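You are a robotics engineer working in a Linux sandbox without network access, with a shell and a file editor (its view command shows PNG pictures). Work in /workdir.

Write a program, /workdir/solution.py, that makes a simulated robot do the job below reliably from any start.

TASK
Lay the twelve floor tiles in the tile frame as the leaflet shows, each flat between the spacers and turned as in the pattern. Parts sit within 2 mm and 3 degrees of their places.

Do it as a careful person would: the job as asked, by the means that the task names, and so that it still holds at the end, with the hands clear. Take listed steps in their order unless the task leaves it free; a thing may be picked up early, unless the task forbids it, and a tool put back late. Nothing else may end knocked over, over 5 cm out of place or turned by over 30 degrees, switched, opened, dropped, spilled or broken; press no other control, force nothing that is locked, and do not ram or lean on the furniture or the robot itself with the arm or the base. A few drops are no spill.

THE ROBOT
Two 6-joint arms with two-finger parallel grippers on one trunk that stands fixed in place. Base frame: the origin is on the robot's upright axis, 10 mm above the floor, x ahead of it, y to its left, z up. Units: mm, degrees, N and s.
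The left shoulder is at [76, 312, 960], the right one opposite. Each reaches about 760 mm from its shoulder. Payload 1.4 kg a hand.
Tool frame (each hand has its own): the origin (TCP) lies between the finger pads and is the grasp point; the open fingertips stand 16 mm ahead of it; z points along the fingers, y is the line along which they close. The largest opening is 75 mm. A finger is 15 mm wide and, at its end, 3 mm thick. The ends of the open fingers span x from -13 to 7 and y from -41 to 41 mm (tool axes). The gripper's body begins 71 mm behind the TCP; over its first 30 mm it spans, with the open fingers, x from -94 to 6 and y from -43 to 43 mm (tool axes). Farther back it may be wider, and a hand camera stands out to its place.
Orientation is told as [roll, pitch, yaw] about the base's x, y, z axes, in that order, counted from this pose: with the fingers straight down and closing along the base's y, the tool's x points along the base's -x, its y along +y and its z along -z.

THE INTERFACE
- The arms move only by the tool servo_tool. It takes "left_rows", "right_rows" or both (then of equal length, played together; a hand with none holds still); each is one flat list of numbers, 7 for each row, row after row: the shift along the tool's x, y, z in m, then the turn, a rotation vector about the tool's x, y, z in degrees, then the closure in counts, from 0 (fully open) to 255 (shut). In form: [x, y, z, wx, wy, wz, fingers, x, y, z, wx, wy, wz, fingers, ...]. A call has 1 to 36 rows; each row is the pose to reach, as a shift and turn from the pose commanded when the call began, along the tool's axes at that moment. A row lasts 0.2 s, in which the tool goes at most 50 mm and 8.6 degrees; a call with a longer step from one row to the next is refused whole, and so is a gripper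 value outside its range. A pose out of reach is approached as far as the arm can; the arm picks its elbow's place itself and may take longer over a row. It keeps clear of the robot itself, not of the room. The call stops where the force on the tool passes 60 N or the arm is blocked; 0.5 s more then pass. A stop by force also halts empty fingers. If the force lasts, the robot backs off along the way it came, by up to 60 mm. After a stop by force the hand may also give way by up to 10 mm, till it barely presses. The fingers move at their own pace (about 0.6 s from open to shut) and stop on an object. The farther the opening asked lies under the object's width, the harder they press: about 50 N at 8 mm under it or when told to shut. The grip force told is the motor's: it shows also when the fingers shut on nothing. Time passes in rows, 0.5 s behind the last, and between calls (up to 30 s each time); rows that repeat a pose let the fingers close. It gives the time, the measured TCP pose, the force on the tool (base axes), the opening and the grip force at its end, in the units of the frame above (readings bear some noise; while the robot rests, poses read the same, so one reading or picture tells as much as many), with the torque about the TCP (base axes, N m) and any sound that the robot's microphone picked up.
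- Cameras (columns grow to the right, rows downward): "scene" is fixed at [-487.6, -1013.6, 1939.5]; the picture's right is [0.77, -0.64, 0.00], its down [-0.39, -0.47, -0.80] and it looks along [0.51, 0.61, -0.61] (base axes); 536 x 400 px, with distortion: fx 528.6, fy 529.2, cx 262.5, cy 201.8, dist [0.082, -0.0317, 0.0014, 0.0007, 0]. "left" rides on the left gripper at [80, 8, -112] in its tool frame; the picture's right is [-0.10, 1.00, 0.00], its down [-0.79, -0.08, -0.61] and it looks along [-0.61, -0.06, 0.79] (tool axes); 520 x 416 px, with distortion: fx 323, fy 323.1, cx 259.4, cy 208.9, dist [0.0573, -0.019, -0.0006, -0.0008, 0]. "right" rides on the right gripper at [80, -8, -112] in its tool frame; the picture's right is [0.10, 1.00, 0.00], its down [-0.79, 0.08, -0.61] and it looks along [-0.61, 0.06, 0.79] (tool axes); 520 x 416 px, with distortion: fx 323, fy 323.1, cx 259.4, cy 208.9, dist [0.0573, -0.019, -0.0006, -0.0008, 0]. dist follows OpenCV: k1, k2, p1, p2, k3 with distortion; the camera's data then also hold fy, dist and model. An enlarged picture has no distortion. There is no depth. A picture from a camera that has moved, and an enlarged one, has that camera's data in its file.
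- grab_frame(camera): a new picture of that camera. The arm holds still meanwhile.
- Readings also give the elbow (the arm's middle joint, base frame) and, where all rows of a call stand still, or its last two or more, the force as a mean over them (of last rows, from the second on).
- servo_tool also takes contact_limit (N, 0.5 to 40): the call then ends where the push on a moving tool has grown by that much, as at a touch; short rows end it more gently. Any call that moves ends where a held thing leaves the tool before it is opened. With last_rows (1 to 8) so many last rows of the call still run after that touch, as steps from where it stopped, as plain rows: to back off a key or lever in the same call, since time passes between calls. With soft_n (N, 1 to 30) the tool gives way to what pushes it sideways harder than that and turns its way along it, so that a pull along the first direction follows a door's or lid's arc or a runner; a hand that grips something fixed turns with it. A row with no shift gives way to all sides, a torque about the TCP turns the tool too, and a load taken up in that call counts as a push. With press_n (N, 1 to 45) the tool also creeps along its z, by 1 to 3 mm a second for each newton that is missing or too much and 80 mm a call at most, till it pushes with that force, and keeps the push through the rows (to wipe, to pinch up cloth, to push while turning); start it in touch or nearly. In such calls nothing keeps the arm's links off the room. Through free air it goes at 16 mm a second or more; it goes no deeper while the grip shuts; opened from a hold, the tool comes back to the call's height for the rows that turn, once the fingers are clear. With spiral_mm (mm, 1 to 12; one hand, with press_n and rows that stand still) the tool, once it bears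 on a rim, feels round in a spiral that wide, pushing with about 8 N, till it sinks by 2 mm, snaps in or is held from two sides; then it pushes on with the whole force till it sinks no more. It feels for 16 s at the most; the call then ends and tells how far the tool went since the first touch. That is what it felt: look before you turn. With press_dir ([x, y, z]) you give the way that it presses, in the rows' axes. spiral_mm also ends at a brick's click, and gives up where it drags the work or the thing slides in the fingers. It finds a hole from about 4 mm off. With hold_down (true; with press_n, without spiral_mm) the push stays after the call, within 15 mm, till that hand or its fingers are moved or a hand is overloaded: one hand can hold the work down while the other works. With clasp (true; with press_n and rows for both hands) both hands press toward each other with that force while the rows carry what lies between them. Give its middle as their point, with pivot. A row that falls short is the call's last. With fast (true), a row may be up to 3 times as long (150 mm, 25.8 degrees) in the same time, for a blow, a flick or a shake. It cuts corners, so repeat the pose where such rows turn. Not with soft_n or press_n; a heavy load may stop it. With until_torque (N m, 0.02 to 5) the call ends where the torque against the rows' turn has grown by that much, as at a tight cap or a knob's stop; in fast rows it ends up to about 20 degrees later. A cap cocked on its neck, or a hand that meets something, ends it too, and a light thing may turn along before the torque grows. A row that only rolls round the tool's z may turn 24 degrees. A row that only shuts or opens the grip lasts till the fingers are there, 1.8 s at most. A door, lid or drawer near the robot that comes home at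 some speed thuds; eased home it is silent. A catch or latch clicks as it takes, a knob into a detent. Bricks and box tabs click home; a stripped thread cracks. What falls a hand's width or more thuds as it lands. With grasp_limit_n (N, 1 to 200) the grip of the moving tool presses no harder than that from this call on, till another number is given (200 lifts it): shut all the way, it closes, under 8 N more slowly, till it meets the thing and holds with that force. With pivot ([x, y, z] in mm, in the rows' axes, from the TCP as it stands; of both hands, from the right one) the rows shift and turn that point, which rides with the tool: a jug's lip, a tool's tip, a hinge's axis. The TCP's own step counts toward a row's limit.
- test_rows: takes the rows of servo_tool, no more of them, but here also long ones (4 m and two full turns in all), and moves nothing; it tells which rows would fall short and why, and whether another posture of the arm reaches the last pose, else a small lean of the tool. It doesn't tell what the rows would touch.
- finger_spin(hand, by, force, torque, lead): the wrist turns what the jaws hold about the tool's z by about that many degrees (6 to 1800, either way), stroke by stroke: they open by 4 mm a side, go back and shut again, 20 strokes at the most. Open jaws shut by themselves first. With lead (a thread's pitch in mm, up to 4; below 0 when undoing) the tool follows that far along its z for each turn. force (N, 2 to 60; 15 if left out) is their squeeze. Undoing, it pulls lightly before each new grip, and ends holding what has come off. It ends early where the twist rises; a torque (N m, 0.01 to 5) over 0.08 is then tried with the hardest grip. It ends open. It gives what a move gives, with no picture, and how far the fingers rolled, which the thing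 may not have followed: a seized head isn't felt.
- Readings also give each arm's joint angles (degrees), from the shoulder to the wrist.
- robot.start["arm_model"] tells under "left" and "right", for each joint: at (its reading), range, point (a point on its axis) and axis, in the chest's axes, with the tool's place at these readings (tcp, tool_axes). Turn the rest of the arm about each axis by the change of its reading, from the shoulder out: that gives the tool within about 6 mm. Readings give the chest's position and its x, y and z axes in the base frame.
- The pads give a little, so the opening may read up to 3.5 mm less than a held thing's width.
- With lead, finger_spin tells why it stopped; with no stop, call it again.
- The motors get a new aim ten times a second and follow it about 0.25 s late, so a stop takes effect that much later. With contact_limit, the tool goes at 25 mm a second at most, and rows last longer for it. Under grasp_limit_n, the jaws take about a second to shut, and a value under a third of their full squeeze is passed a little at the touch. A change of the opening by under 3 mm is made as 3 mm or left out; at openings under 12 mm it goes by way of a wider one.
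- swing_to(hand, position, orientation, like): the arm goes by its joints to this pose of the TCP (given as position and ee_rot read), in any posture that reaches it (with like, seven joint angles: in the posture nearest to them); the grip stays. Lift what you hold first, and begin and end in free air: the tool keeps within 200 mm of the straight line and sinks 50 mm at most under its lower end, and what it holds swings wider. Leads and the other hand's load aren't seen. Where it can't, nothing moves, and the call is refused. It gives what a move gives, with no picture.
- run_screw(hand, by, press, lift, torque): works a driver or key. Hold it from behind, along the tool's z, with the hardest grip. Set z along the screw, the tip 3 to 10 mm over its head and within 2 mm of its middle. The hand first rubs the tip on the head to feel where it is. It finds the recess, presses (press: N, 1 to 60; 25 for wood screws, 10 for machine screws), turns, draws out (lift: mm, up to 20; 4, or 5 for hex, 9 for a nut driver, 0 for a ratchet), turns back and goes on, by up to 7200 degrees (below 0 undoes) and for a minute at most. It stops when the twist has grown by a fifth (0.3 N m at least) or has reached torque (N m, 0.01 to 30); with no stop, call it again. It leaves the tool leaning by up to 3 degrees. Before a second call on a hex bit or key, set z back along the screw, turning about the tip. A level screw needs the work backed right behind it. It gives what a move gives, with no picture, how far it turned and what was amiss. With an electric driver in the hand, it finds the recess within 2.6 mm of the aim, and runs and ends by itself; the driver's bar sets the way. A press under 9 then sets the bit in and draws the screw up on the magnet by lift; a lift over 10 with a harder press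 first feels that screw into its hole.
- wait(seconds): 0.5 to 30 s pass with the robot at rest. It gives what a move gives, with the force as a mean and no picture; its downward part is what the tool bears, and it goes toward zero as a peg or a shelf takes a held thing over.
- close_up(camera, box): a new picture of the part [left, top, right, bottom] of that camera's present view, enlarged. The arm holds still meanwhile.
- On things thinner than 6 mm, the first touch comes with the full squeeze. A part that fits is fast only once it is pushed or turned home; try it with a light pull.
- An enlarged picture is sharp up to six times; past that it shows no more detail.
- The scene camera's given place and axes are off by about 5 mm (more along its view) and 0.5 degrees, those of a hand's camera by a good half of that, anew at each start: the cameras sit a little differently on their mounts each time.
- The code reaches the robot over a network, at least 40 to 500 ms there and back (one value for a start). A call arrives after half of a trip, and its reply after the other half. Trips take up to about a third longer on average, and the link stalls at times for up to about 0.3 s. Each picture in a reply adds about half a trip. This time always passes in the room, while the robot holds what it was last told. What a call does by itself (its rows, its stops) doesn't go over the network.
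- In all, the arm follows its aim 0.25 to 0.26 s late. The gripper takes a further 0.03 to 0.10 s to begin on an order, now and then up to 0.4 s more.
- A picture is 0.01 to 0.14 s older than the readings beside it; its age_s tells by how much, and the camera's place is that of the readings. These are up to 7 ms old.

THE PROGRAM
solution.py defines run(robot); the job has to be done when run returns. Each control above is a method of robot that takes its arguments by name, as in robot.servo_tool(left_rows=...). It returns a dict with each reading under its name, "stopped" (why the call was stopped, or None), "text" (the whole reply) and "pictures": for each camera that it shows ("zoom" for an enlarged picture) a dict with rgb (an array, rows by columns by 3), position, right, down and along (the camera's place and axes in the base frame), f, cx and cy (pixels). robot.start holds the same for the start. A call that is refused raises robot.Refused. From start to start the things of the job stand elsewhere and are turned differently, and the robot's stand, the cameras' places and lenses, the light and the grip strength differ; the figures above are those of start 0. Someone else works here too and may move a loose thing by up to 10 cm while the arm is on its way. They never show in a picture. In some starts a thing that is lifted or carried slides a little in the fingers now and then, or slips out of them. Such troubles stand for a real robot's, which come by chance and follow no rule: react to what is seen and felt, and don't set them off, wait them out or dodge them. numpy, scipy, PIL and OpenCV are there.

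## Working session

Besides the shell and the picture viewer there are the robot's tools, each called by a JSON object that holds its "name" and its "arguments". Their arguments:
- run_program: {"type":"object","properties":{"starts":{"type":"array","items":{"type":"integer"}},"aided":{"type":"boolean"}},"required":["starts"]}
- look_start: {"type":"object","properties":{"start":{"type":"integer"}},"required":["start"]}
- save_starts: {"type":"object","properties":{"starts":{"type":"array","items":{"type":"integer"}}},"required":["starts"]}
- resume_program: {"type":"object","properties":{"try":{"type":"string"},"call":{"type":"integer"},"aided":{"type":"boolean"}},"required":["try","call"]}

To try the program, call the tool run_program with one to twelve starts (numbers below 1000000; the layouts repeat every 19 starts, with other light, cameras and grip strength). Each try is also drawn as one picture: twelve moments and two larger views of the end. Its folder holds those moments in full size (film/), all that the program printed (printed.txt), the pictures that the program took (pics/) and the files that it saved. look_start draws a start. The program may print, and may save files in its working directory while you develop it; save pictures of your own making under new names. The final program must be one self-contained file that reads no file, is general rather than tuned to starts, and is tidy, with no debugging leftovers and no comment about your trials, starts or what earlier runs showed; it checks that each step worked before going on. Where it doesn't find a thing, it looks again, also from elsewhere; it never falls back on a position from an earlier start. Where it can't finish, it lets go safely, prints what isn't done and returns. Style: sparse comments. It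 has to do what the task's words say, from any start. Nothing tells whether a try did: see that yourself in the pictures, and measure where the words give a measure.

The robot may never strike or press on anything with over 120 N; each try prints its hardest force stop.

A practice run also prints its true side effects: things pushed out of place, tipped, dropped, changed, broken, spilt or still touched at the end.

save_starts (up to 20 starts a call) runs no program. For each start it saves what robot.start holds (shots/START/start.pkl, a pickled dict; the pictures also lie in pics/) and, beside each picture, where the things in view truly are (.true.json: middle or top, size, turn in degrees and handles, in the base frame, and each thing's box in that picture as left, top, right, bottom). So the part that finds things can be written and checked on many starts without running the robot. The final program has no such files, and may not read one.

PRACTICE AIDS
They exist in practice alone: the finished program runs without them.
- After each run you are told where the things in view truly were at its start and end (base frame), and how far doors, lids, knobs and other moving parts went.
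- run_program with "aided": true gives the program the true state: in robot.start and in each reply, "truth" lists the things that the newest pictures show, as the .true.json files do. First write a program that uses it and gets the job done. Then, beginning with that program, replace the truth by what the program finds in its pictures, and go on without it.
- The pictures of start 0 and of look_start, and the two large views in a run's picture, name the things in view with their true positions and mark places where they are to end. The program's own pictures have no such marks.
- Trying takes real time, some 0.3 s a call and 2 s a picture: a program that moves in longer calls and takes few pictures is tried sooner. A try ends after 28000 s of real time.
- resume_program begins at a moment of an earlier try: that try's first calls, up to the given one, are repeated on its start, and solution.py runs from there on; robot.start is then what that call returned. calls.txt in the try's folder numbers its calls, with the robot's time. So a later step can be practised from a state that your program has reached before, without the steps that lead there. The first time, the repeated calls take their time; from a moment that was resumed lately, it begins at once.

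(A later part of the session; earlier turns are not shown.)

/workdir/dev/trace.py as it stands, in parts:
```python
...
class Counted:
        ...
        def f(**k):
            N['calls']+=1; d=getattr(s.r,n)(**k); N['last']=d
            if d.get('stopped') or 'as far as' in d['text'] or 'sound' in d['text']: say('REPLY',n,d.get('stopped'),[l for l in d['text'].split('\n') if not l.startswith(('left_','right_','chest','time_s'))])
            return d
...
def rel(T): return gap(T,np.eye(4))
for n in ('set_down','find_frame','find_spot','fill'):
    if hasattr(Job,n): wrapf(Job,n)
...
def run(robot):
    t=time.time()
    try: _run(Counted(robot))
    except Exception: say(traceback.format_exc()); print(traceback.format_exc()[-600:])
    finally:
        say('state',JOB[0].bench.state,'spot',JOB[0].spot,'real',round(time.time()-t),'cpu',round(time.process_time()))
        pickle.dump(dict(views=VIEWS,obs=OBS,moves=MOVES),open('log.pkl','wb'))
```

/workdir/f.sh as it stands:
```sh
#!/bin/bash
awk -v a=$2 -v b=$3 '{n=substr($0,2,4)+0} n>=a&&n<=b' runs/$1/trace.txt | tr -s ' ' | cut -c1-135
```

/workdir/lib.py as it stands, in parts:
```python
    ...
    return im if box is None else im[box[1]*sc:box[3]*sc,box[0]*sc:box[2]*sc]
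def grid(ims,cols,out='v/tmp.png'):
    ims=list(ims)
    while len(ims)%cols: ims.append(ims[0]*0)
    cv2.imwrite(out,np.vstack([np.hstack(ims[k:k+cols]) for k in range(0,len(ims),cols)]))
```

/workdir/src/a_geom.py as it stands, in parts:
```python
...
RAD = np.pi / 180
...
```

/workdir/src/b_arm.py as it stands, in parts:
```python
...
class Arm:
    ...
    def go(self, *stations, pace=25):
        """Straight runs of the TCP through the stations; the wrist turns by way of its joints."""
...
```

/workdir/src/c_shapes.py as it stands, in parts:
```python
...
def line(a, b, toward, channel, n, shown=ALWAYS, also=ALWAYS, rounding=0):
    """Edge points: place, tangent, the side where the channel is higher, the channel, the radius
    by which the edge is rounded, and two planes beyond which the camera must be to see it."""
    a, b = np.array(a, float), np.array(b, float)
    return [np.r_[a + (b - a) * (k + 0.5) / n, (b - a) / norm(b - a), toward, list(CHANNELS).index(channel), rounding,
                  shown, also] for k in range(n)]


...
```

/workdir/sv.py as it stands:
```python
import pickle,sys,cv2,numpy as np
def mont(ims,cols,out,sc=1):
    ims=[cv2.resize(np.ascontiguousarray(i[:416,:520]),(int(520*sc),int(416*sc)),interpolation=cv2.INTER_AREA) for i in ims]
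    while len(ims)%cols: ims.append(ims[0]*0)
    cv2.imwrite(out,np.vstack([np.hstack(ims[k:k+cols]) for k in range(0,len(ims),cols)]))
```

```bash
cd /workdir && cat > mv2.py <<'E'
from lib import *
import matplotlib; matplotlib.use('Agg'); import matplotlib.pyplot as plt
runs=[(6,'left'),(6,'right'),(0,'left'),(0,'right'),(12,'left'),(17,'right')]
fig,ax=plt.subplots(6,6,figsize=(19,13))
for r,(s,arm) in enumerate(runs):
    M=[m for m in pickle.load(open(f'runs/022_start{s}/log.pkl','rb'))['moves'] if m['arm']==arm and 'set_down' not in m['who'][:2] and m['who'][0]!='sink']
    n=np.arange(len(M)); q=np.array([m['q'] for m in M]); got=q-[m['q0'] for m in M]; need=np.array([m['last'] for m in M])-q; way=np.array([m['way'] for m in M]); go=np.array([m['who'][0]=='go' for m in M])
    for j in range(6):
        x=n if sys.argv[1]=='n' else q[:,j]
        for w,c in ((1,'r'),(-1,'b')):
            k=(way[:,j]==w); mvd=got[:,j]*w>.2
            ax[r,j].plot(x[k&~mvd&~go],need[k&~mvd&~go,j],'.',color='0.7',ms=2)
            ax[r,j].plot(x[k&mvd&~go],need[k&mvd&~go,j],c+'.',ms=3); ax[r,j].plot(x[k&go],need[k&go,j],c+'x',ms=3)
        ax[r,j].grid(); ax[r,j].set_title(f'{s}{arm} j{j}',fontsize=8); ax[r,j].set_ylim(*((-4,3) if j==1 else (-2.5,2)))
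plt.tight_layout(); plt.savefig('v/tmp.png',dpi=85)
E
python3 mv2.py n 2>&1 | tail -3
```

```text
    import matplotlib; matplotlib.use('Agg'); import matplotlib.pyplot as plt
    ^^^^^^^^^^^^^^^^^
ModuleNotFoundError: No module named 'matplotlib'
```

View /workdir/v/tmp.png

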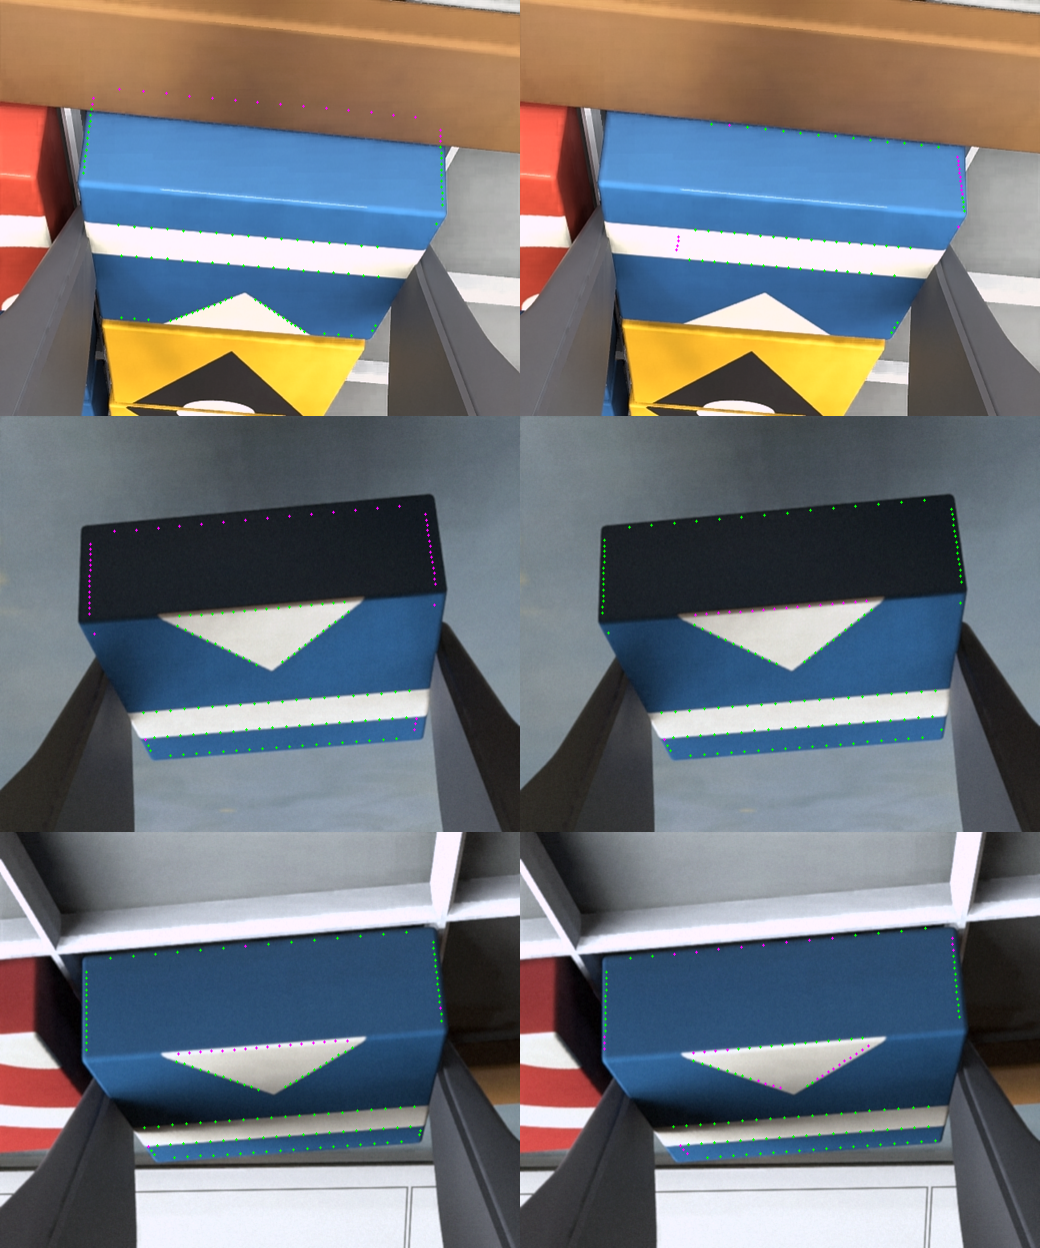

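```bash
cd /workdir && cat > mv2.py <<'E'
from lib import *
runs=[(6,'left'),(6,'right'),(0,'left'),(0,'right'),(12,'left'),(17,'right')]
ims=[]
for r,(s,arm) in enumerate(runs):
    M=[m for m in pickle.load(open(f'runs/022_start{s}/log.pkl','rb'))['moves'] if m['arm']==arm and 'set_down' not in m['who'][:2] and m['who'][0]!='sink']
    n=np.arange(len(M)); q=np.array([m['q'] for m in M]); got=q-[m['q0'] for m in M]; need=np.array([m['last'] for m in M])-q; way=np.array([m['way'] for m in M]); go=np.array([m['who'][0]=='go' for m in M])
    for j in range(6):
        x=n if sys.argv[1]=='n' else q[:,j]; x=(x-x.min())/np.ptp(x)*230+5; sc=20 if j==1 else 35
        im=np.full((160,240,3),255,np.uint8); cv2.rectangle(im,(0,0),(239,159),(0,0,0))
        for v in range(-3,4): cv2.line(im,(0,80-v*sc),(240,80-v*sc),(220,220,220) if v else (120,120,120))
        for i in range(len(M)):
            w=way[i,j]
            if w: cv2.circle(im,(int(x[i]),int(80-need[i,j]*sc)),1 if go[i] or got[i,j]*w>.2 else 0,((0,0,220) if w>0 else (220,0,0)) if go[i] else ((0,160,255) if w>0 else (0,170,0)) if got[i,j]*w>.2 else (130,130,130),-1)
        cv2.putText(im,f'{s}{arm} j{j}',(3,12),0,.4,(0,0,0)); ims.append(im)
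grid(ims,6,'v/band.png')
E
python3 mv2.py n 2>&1 | tail -3
```

```text
(no output)
```

View /workdir/v/band.png

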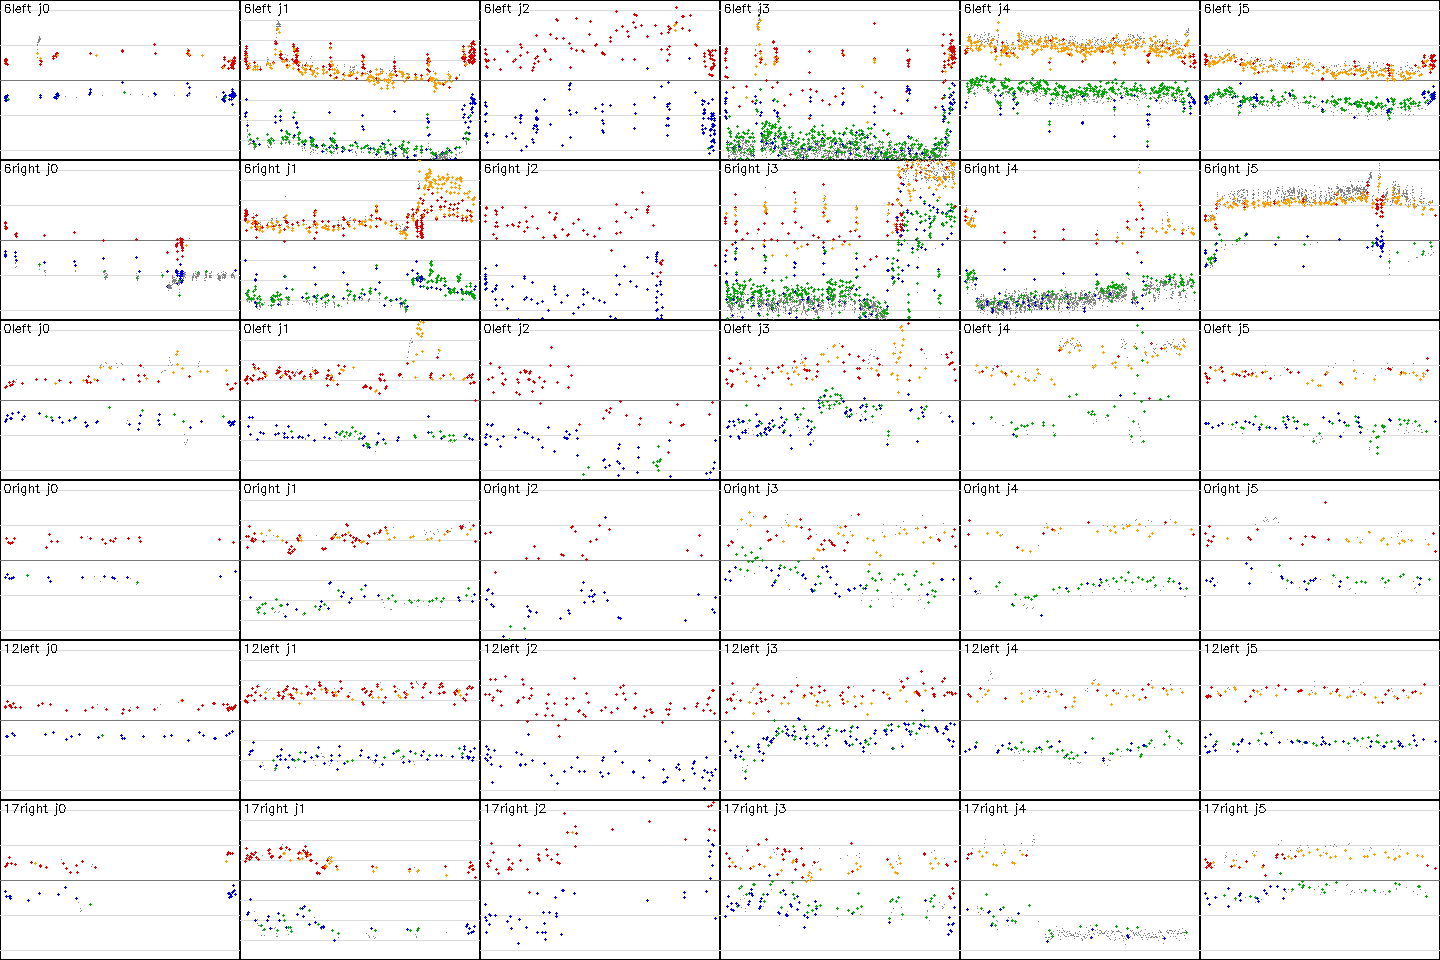

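```bash
cd /workdir && python3 - <<'E'
from lib import *
import re
for s,arm in ((0,'left'),(17,'right'),(6,'right')):
    st=[l[1:5]+l.split('!!')[1][:6] for l in open(f'runs/022_start{s}/trace.txt') if '!!' in l and 'stopped' in l]
    M=[m for m in pickle.load(open(f'runs/022_start{s}/log.pkl','rb'))['moves'] if m['arm']==arm and m['way'][4] and abs(m['q'][4]-m['q0'][4])>.25 and m['n']<1300]
    print(s,arm,st); print(' '.join(f"{m['n']}:{m['last'][4]-m['q'][4]-.7*m['way'][4]:.1f}" for m in M[::2]))
E
grep -B6 -A3 "not reached" runs/022_start3/trace.txt | tr -s ' ' | cut -c1-200;  grep -B6 -A3 "not reached" runs/022_start13/trace.txt | tr -s ' ' | cut -c1-200; grep -c "as far as" runs/02[12]_*/trace.txt | grep -v ':0'
```

```text
0 left [' 206 left ', ' 531 right']
71:0.0 91:0.1 134:-0.0 161:0.3 197:0.1 224:0.1 237:-0.3 242:-0.1 248:-0.1 271:-0.0 292:-0.0 314:0.0 331:0.2 340:0.1 441:-0.1 445:-0.2 576:0.8 586:0.9 592:0.7 599:1.0 609:0.9 612:0.7 616:0.8 653:0.4 657:0.3 716:0.8 732:0.3 746:0.5 762:0.5 812:0.3 823:0.1 825:0.8 831:2.8 839:0.7 843:2.6 845:0.4 1027:0.6 1041:0.7 1050:0.8 1070:1.0 1092:0.9
17 right [' 581 left ']
33:-0.1 38:0.0 163:0.1 188:-0.1 198:0.3 209:-0.2 227:-0.6 232:-0.2 235:-0.6 352:-0.1 359:0.1 384:-0.2 388:-0.2 410:-0.3 530:-0.0 681:-1.0 690:-1.0 694:-0.9 777:-1.0 791:-0.6 855:-0.7 930:-1.0 970:-1.0 983:-0.8
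6 right [' 648 left ', '5820 left ', '5854 left ']
66:0.1 72:-0.0 116:0.2 127:-0.3 139:-0.1 143:-0.3 193:-0.3 211:-0.4 223:-0.4 231:-0.1 243:-0.3 259:0.1 732:-0.4 748:-1.1 1021:-1.0 1070:-1.1 1103:-1.2 1229:-1.1 1263:-1.4 1277:-1.2
[ 474] -> plan (red<[ 536.51 -239.77 765.18] y-102.7 t7.7> 0.77, (R, 0, 8), None)
[ 474] pick red<[ 536.51 -239.77 765.18] y-102.7 t7.7> 0.77 (R, 0, 8) 8.00
[ 480] -> sight_tiles 2 found, 4 loose
[ 486] -> settle calls=4 0.23
[ 488] -> settle calls=1 0.88
[ 492] -> pick True w=48.2 f=52.7 calls=18
[ 495] !! right arm: the pose was not reached
[ 495] set_down R <[338.00 2.00 763.67] y90.0 t0.0>
[ 500] -> settle calls=0 0.29
[ 505] fill cell02
[ 415] pick yellow<[434.54 523.73 766.62] y18.6 t1.4> 0.93 (L, 3, 0) 4.50
[ 418] -> sight_tiles 1 found, 7 loose
[ 420] -> settle calls=0 0.51
[ 427] -> settle calls=6 0.69
[ 430] -> settle calls=1 0.91
[ 434] -> pick True w=48.3 f=57.0 calls=19
[ 437] !! left arm: the pose was not reached
[ 437] set_down L <[ 338.00 -118.00 756.56] y135.0 t0.0>
[ 442] -> settle calls=0 0.31
[ 447] fill cell11
```

```bash
cd /workdir && grep -h '!!\|FAULT\|plan \|seated\|set_down\|sight_tiles\|learn.*True' runs/022_start11/trace.txt | tr -s ' ' | cut -c1-125 | sed -n '/FAULT cell11/,$p' | head -100 | awk '/sight_tiles/{k=$5$6$7$8; if(k==p) next; p=k} !/sight_tiles/{p=""} {print}' | head -70
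```

```text
[ 328] FAULT cell11 [ 2.16 2.72 22.00]
[ 330] !! dropped
[ 336] -> sight_tiles 2 found, 7 loose
[ 339] -> seated cell11 True ([ 0.52 0.04 0.74 0.12 0.62 -0.61], [ 0.32 -0.22 0.07 -0.00 0.01 -0.45], 0.98, 0.97, 99)
[ 339] -> plan (yellow<[ 476.59 -366.34 763.06] y159.6 t0.8> 0.92, (R, 2, 33), None)
[ 344] -> sight_tiles 1 found, 6 loose
[ 353] FAULT cell21 [ 21.22 -25.81 50.00]
[ 355] !! dropped
[ 364] -> sight_tiles 0 found, 5 loose
[ 368] -> sight_tiles 3 found, 5 loose
[ 371] -> sight_tiles 1 found, 5 loose
[ 373] -> sight_tiles 2 found, 5 loose
[ 381] -> sight_tiles 3 found, 5 loose
[ 383] -> sight_tiles 2 found, 4 loose
[ 385] -> sight_tiles 1 found, 5 loose
[ 392] -> sight_tiles 0 found, 5 loose
[ 398] -> sight_tiles 1 found, 5 loose
[ 402] -> sight_tiles 2 found, 4 loose
[ 406] -> sight_tiles 1 found, 4 loose
[ 409] -> sight_tiles 0 found, 4 loose
[ 413] -> sight_tiles 1 found, 4 loose
[ 417] -> sight_tiles 2 found, 4 loose
[ 423] -> sight_tiles 1 found, 4 loose
[ 427] -> sight_tiles 2 found, 4 loose
[ 431] -> sight_tiles 2 found, 5 loose
[ 442] -> sight_tiles 1 found, 5 loose
[ 444] -> sight_tiles 0 found, 5 loose
[ 448] -> sight_tiles 1 found, 5 loose
[ 452] -> sight_tiles 2 found, 5 loose
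[ 456] -> sight_tiles 0 found, 5 loose
[ 473] -> sight_tiles 2 found, 5 loose
[ 475] -> sight_tiles 1 found, 5 loose
[ 477] -> sight_tiles 2 found, 5 loose
[ 479] -> sight_tiles 1 found, 5 loose
[ 483] -> sight_tiles 3 found, 5 loose
[ 485] -> sight_tiles 0 found, 5 loose
[ 489] -> sight_tiles 1 found, 5 loose
[ 494] -> sight_tiles 0 found, 5 loose
[ 504] -> sight_tiles 2 found, 5 loose
[ 508] -> sight_tiles 1 found, 5 loose
[ 512] -> sight_tiles 0 found, 5 loose
[ 512] -> plan None
[ 512] -> plan (blue<[536.09 476.48 764.54] y84.5 t1.3> 0.90, (L, 2, 0), None)
[ 517] -> sight_tiles 1 found, 5 loose
[ 571] -> seated cell31 True ([ 0.23 0.48 -0.76 -0.41 0.06 -0.04], [ 0.33 0.77 -0.03 -0.00 -0.00 -0.08], 0.94, 0.95, 94)
[ 571] -> plan None
[ 571] -> plan (red<[517.52 310.49 765.10] y-96.8 t0.4> 0.91, (L, 0, 0), None)
[ 574] -> sight_tiles 1 found, 4 loose
[ 590] FAULT cell02 [-0.58 0.76 22.00]
[ 592] !! dropped
[ 592] set_down L <[296.00 -10.00 754.64] y-60.0 t0.0>
[ 614] -> plan None
[ 614] -> plan (red<[295.44 -9.23 757.76] y-60.0 t0.1> 0.00, (L, 0, 0), None)
[ 616] -> sight_tiles 1 found, 4 loose
[ 669] -> seated cell02 True ([ 0.35 0.65 -0.37 -0.53 -1.25 0.36], [ 0.52 0.77 -0.03 -0.01 -0.01 0.21], 0.95, 0.86, 105)
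[ 669] -> plan None
[ 669] -> plan (blue<[ 390.10 -265.90 760.42] y-91.6 t1.5> 0.95, (R, 0, 16), None)
[ 674] -> sight_tiles 1 found, 3 loose
[ 713] -> seated cell12 True ([ 0.59 0.70 0.17 -0.01 0.16 0.02], [ 0.65 0.63 0.01 -0.00 0.00 0.07], 0.98, 0.98, 101)
[ 713] -> plan None
[ 713] -> plan (blue<[ 394.33 -166.18 760.86] y-46.0 t0.2> 0.90, (R, 1, 22), None)
[ 715] -> sight_tiles 2 found, 2 loose
[ 715] -> plan None
[ 715] -> plan (blue<[ 405.79 -235.47 763.19] y-44.8 t0.2> 0.91, (R, 1, 22), None)
[ 717] -> sight_tiles 2 found, 2 loose
[1125] !! the tile does not go into its cell
[1125] set_down R <[296.00 104.00 755.13] y0.0 t0.0>
[1140] -> plan None
[1140] -> plan (blue<[295.25 105.18 755.40] y0.2 t0.2> 0.00, (L, 3, 0), None)
[1142] -> sight_tiles 1 found, 2 loose
```

```bash
cd /workdir && python3 - <<'E'
from lib import *
for s,n in ((3,495),(13,437)):
    for m in pickle.load(open(f'runs/022_start{s}/log.pkl','rb'))['moves']:
        if n-4<m['n']<n+3: print(m['n'],m['arm'],m['who'][:4],m['q0'],m['goal'],m['q'])
E
sed -n 491,497p runs/022_start3/calls.txt; sed -n 433,439p runs/022_start13/calls.txt; ls runs/022_start11/pics | wc -l; head -364 runs/022_start11/calls.txt | grep -c close_up; ls runs/022_start11/pics | head -5;  ls runs/022_start11/pics | tail -3
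```

```text
492 right ['go', 'pick', 'g', 'fill'] [  6.33  53.19  70.76  55.38  -5.88 -99.01] [  6.33  51.48  69.16  58.67  -5.88 -99.01] [  6.36  51.98  68.92  58.62  -5.85 -98.97]
497 right ['go', 'travel', 'visit', 'set_down'] [ 26.48  73.25  34.82  75.40 -10.43   3.57] [50.53 39.54 92.52 37.67  6.80 44.17] [50.83 40.01 92.57 37.74  6.86 44.09]
434 left ['go', 'pick', 'g', 'fill'] [ 22.80  46.56  86.08  44.33   1.57 -94.49] [ 22.80  44.42  84.91  47.64   1.57 -94.49] [ 22.81  44.99  84.92  47.55   1.61 -94.48]
439 left ['go', 'travel', 'visit', 'set_down'] [-20.96  72.04  37.98  83.01  10.43   7.33] [-52.85  58.75  58.97  57.38  -0.83  97.56] [-52.92  59.19  59.68  57.07  -0.17  97.55]
491 977.4 s servo_tool
492 980.1 s servo_tool
493 985.1 s servo_tool
494 988.8 s servo_tool
495 989.6 s swing_to
496 994.8 s servo_tool
497 996.8 s servo_tool
433 866.0 s servo_tool
434 868.6 s servo_tool
435 873.6 s servo_tool
436 878.4 s servo_tool
437 879.2 s swing_to
438 884.2 s servo_tool
439 887.6 s servo_tool
3972
115
000_left.json
000_left.png
000_right.json
000_right.png
000_scene.json
9993_zoom.png
999_zoom.json
999_zoom.png
```

```bash
cd /workdir && python3 - <<'E'
from lib import *
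import os
fs=sorted(glob.glob('runs/022_start11/pics/*_zoom.png'),key=lambda f:int(f.split('/')[-1].split('_')[0]))
ns=[int(f.split('/')[-1].split('_')[0]) for f in fs]
print([n for n in ns if 335<n<440])
pick=[min(range(len(ns)),key=lambda i:abs(ns[i]-n)) for n in (364,398,417,473,569,711)]
grid([cv2.resize(cv2.imread(fs[i]),(520,416)) for i in pick],3,'v/lost.png')
E
```

```text
[339, 340, 342, 343, 347, 348, 354, 355, 360, 367, 368, 382, 384, 385, 390, 394, 395, 411, 416, 419, 421, 423, 425, 430, 432, 434, 436]
```

View /workdir/v/lost.png

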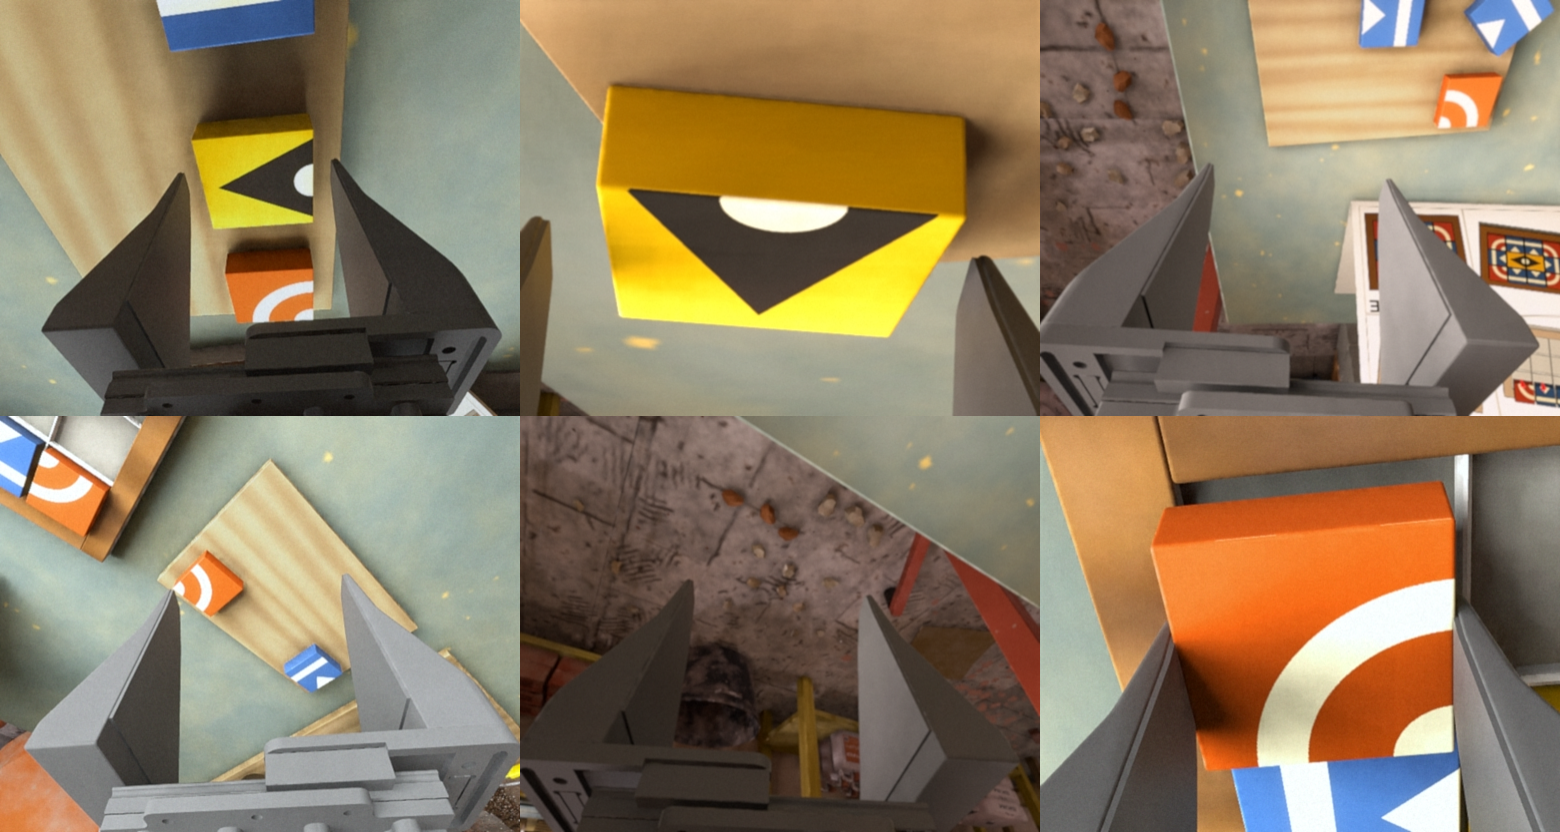

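```bash
cd /workdir && cat > pv.py <<'E'
from lib import *
import os
d='runs/'+sys.argv[1]; p=d+'/pics' if os.path.exists(d+'/pics') else 'keep/'+sys.argv[1]
fs=sorted(glob.glob(p+'/*_zoom.png'),key=lambda f:int(f.split('/')[-1].split('_')[0]))
ns=[int(l.split()[0]) for l in open(d+'/calls.txt') if 'close_up' in l]
pick=[min(range(len(ns)),key=lambda i:abs(ns[i]-int(n))) for n in sys.argv[2:]]
print([(ns[i],fs[i].split('/')[-1]) for i in pick])
grid([cv2.resize(cv2.imread(fs[i]),(420,336)) for i in pick],3,'v/lost.png')
E
python3 pv.py 022_start11 364 417 473 569 713 723
```

```text
[(364, '411_zoom.png'), (417, '468_zoom.png'), (473, '527_zoom.png'), (570, '628_zoom.png'), (713, '775_zoom.png'), (724, '786_zoom.png')]
```

View /workdir/v/lost.png

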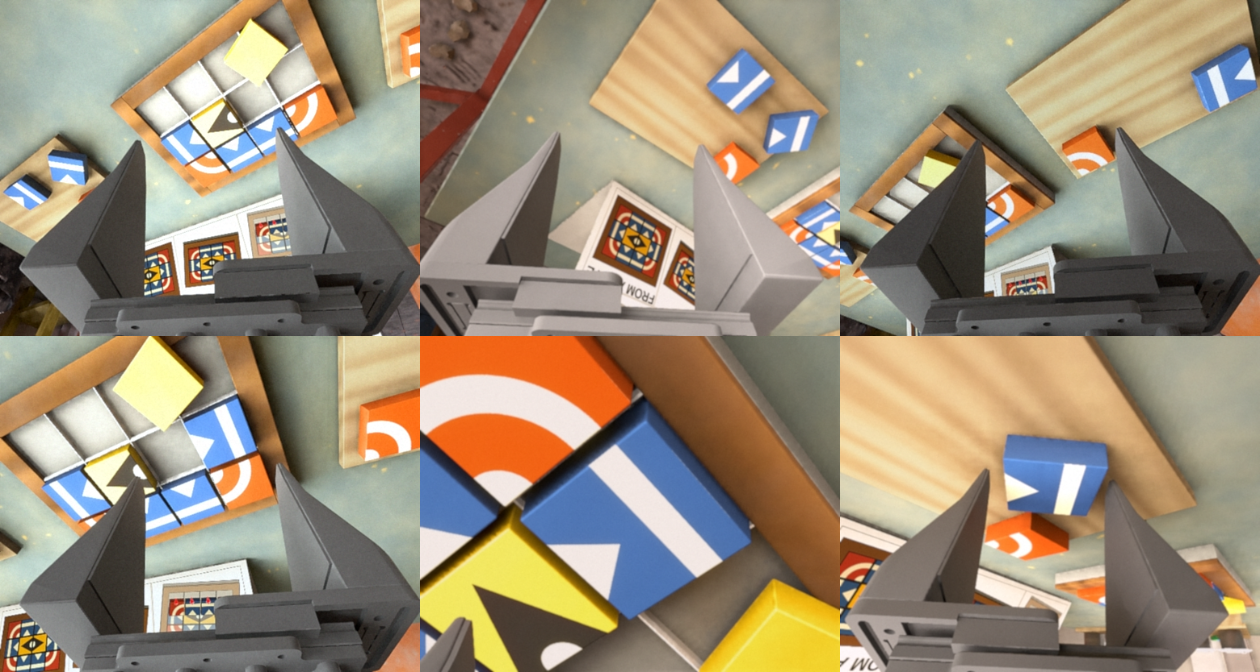

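```bash
cd /workdir && rm -rf runs/022_start6/pics/*_left.* runs/022_start6/pics/*_right.* ; cat > mv3.py <<'E'
from lib import *
D=[]
for d in sorted(glob.glob(f'runs/{sys.argv[1]}*/log.pkl')):
    M=pickle.load(open(d,'rb'))['moves']
    st=[(int(l[1:].split(']')[0]),l.split('!! ')[1].split()[0]) for l in open(d[:-7]+'trace.txt') if '!!' in l and 'stopped' in l]
    for m in M:
        prev=[a for n,a in st if n<m['n']]
        if (sys.argv[1]=='022' and prev and prev[-1]!=m['arm']) or m['n']>1100 or 'set_down' in m['who'][:2] or m['who'][0]=='sink': continue
        D.append(dict(m,run=d[14:-8]+m['arm'][0]))
q=np.array([m['q'] for m in D]); got=q-[m['q0'] for m in D]; need=np.array([m['last'] for m in D])-q; way=np.array([m['way'] for m in D]); go=np.array([m['who'][0]=='go' for m in D]); run=np.array([m['run'] for m in D])
lean=180-q[:,1:4].sum(1); s=lambda a:np.sin(a*RAD)
X=np.c_[np.ones(len(q)),s(q[:,1])-.7,s(q[:,1]+q[:,2]-13.76)-.9,s(lean),s(q[:,4]),~go]
print('const sin1 sin12 sinlean sin4 shift')
for j in range(6):
    for w in (-1,1):
        k=(way[:,j]==w)&(go|(got[:,j]*w>.25)); W=np.ones(k.sum())
        for _ in range(8):
            c=np.linalg.lstsq(X[k]*W[:,None],need[k,j]*W,rcond=None)[0]; r=need[k,j]-X[k]@c; W=1/np.sqrt(1+(r/.3)**2)
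        per={u:np.median(r[run[k]==u]) for u in set(run[k])}; r2=r-np.array([per[u] for u in run[k]])
        print(j,w,k.sum(),c,'mad0 %.2f mad %.2f within %.2f'%tuple(1.48*np.median(abs(a-np.median(a))) for a in (need[k,j],r,r2)),'runs',np.percentile(list(per.values()),[0,100]))
E
python3 mv3.py 022
```

```text
const sin1 sin12 sinlean sin4 shift
0 -1 250 [-0.51 -0.01  0.49  0.03 -0.07 -0.01] mad0 0.09 mad 0.09 within 0.08 runs [-0.06  0.06]
0 1 277 [ 0.42 -0.06 -0.12  0.11  0.07  0.12] mad0 0.12 mad 0.11 within 0.08 runs [-0.08  0.13]
1 -1 472 [-1.86 -1.26  1.22 -0.35  0.13 -0.18] mad0 0.37 mad 0.33 within 0.28 runs [-0.39  0.33]
1 1 868 [ 1.29  0.56 -0.06 -0.07 -0.12 -0.21] mad0 0.31 mad 0.27 within 0.24 runs [-0.17  0.12]
2 -1 451 [-1.23 -0.30 -0.51 -0.21 -0.05  0.00] mad0 0.37 mad 0.33 within 0.31 runs [-0.22  0.39]
2 1 448 [ 0.54 -0.30 -0.28  0.24 -0.08  0.00] mad0 0.33 mad 0.32 within 0.29 runs [-0.10  0.27]
3 -1 913 [-0.50 -0.18  1.00 -1.46 -0.28  0.02] mad0 0.40 mad 0.35 within 0.28 runs [-0.35  0.39]
3 1 578 [ 0.78  0.20  0.07 -0.32  0.12 -0.22] mad0 0.29 mad 0.27 within 0.24 runs [-0.29  0.16]
4 -1 368 [-0.78 -0.11  0.26  0.34  0.76  0.07] mad0 0.27 mad 0.24 within 0.16 runs [-0.32  0.21]
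4 1 344 [ 0.72  0.22 -0.58  0.09  0.48 -0.06] mad0 0.22 mad 0.19 within 0.17 runs [-0.13  0.08]
5 -1 400 [-0.63 -0.10 -0.10  0.08  0.12  0.09] mad0 0.15 mad 0.14 within 0.12 runs [-0.12  0.10]
5 1 361 [ 0.70  0.14 -0.16 -0.09 -0.11 -0.10] mad0 0.16 mad 0.15 within 0.13 runs [-0.19  0.12]
```

```bash
cd /workdir && grep -h 'learn.*True\|FAULT\|!!' runs/022_start0/trace.txt runs/022_start11/trace.txt | tr -s ' ' | cut -c1-100 | head -30; ./f.sh 022_start0 795 900 | grep -v "fill\|  pick "; python3 pv.py 022_start0 812 828 852 864 880 890
```

```text
[ 206] !! left arm: stopped in row 8 (left hand): the held thing left the tool; the commanded pose i
[ 531] !! right arm: stopped in row 16 (right hand): the held thing left the tool; the commanded pos
[ 623] FAULT cell32 [ 2.92 2.41 22.00]
[ 625] !! dropped
[ 784] FAULT cell12 [15.21 18.37 50.00]
[ 786] !! dropped
[ 853] !! the fingers do not get round the tile
[ 882] learn right True [ 8.11 -18.89 -0.95 -0.11 -0.14 4.46]
[1009] FAULT cell02 [ 5.18 -3.73 28.00]
[1011] !! dropped
[ 328] FAULT cell11 [ 2.16 2.72 22.00]
[ 330] !! dropped
[ 353] FAULT cell21 [ 21.22 -25.81 50.00]
[ 355] !! dropped
[ 590] FAULT cell02 [-0.58 0.76 22.00]
[ 592] !! dropped
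[1125] !! the tile does not go into its cell
[1549] !! the tile does not go into its cell
[1992] !! the tile does not go into its cell
[2431] !! the tile does not go into its cell
[2860] !! the tile does not go into its cell
[3293] !! the tile does not go into its cell
[3742] !! the tile does not go into its cell
[4179] !! the tile does not go into its cell
[4631] !! the tile does not go into its cell
[5058] !! the tile does not go into its cell
[5497] !! the tile does not go into its cell
[5938] !! the tile does not go into its cell
[6409] !! the tile does not go into its cell
[6852] !! the tile does not go into its cell
[ 795] -> sight_tiles 2 found, 2 loose
[ 795] -> plan (blue<[357.02 35.55 746.94] y11.3 t0.2> 0.92, (L, 3, 0), None)
[ 795] pick blue<[357.02 35.55 746.94] y11.3 t0.2> 0.92 (L, 3, 0) 4.50
[ 797] -> sight_tiles 1 found, 2 loose
[ 809] -> settle calls=10 5.06
[ 820] -> settle calls=10 6.94
[ 827] -> settle calls=5 1.04
[ 839] -> settle calls=10 9.86
[ 851] -> settle calls=10 25.77
[ 853] !! the fingers do not get round the tile
[ 857] -> plan (blue<[375.56 45.61 766.09] y5.8 t61.6> 0.97, (L, 0, 33), None)
[ 857] pick blue<[375.56 45.61 766.09] y5.8 t61.6> 0.97 (L, 0, 33) 4.50
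[ 860] -> sight_tiles 1 found, 2 loose
[ 860] -> pick False w=74.8 f=0.0 calls=3
[ 860] -> plan (blue<[348.97 36.36 748.72] y5.8 t1.2> 0.99, (R, 1, 28), None)
[ 860] pick blue<[348.97 36.36 748.72] y5.8 t1.2> 0.99 (R, 1, 28) 4.50
[ 865] -> sight_tiles 1 found, 2 loose
[ 871] -> settle calls=4 0.89
[ 875] -> settle calls=3 0.86
[ 879] -> pick True w=48.0 f=50.0 calls=19
[ 882] learn right True [ 8.11 -18.89 -0.95 -0.11 -0.14 4.46]
[ 882] -> sight_cell off [ 6.20 -21.43 32.08 -0.43 -0.13 4.69] tips -5.0
[ 887] -> settle calls=4 1.11
[ 890] -> sight_cell off [-3.42 -2.49 11.60 -0.18 0.04 0.00] tips -4.9
[ 899] -> settle calls=9 1.13
[(821, '884_zoom.png'), (828, '891_zoom.png'), (852, '915_zoom.png'), (865, '929_zoom.png'), (881, '945_zoom.png'), (890, '954_zoom.png')]
```

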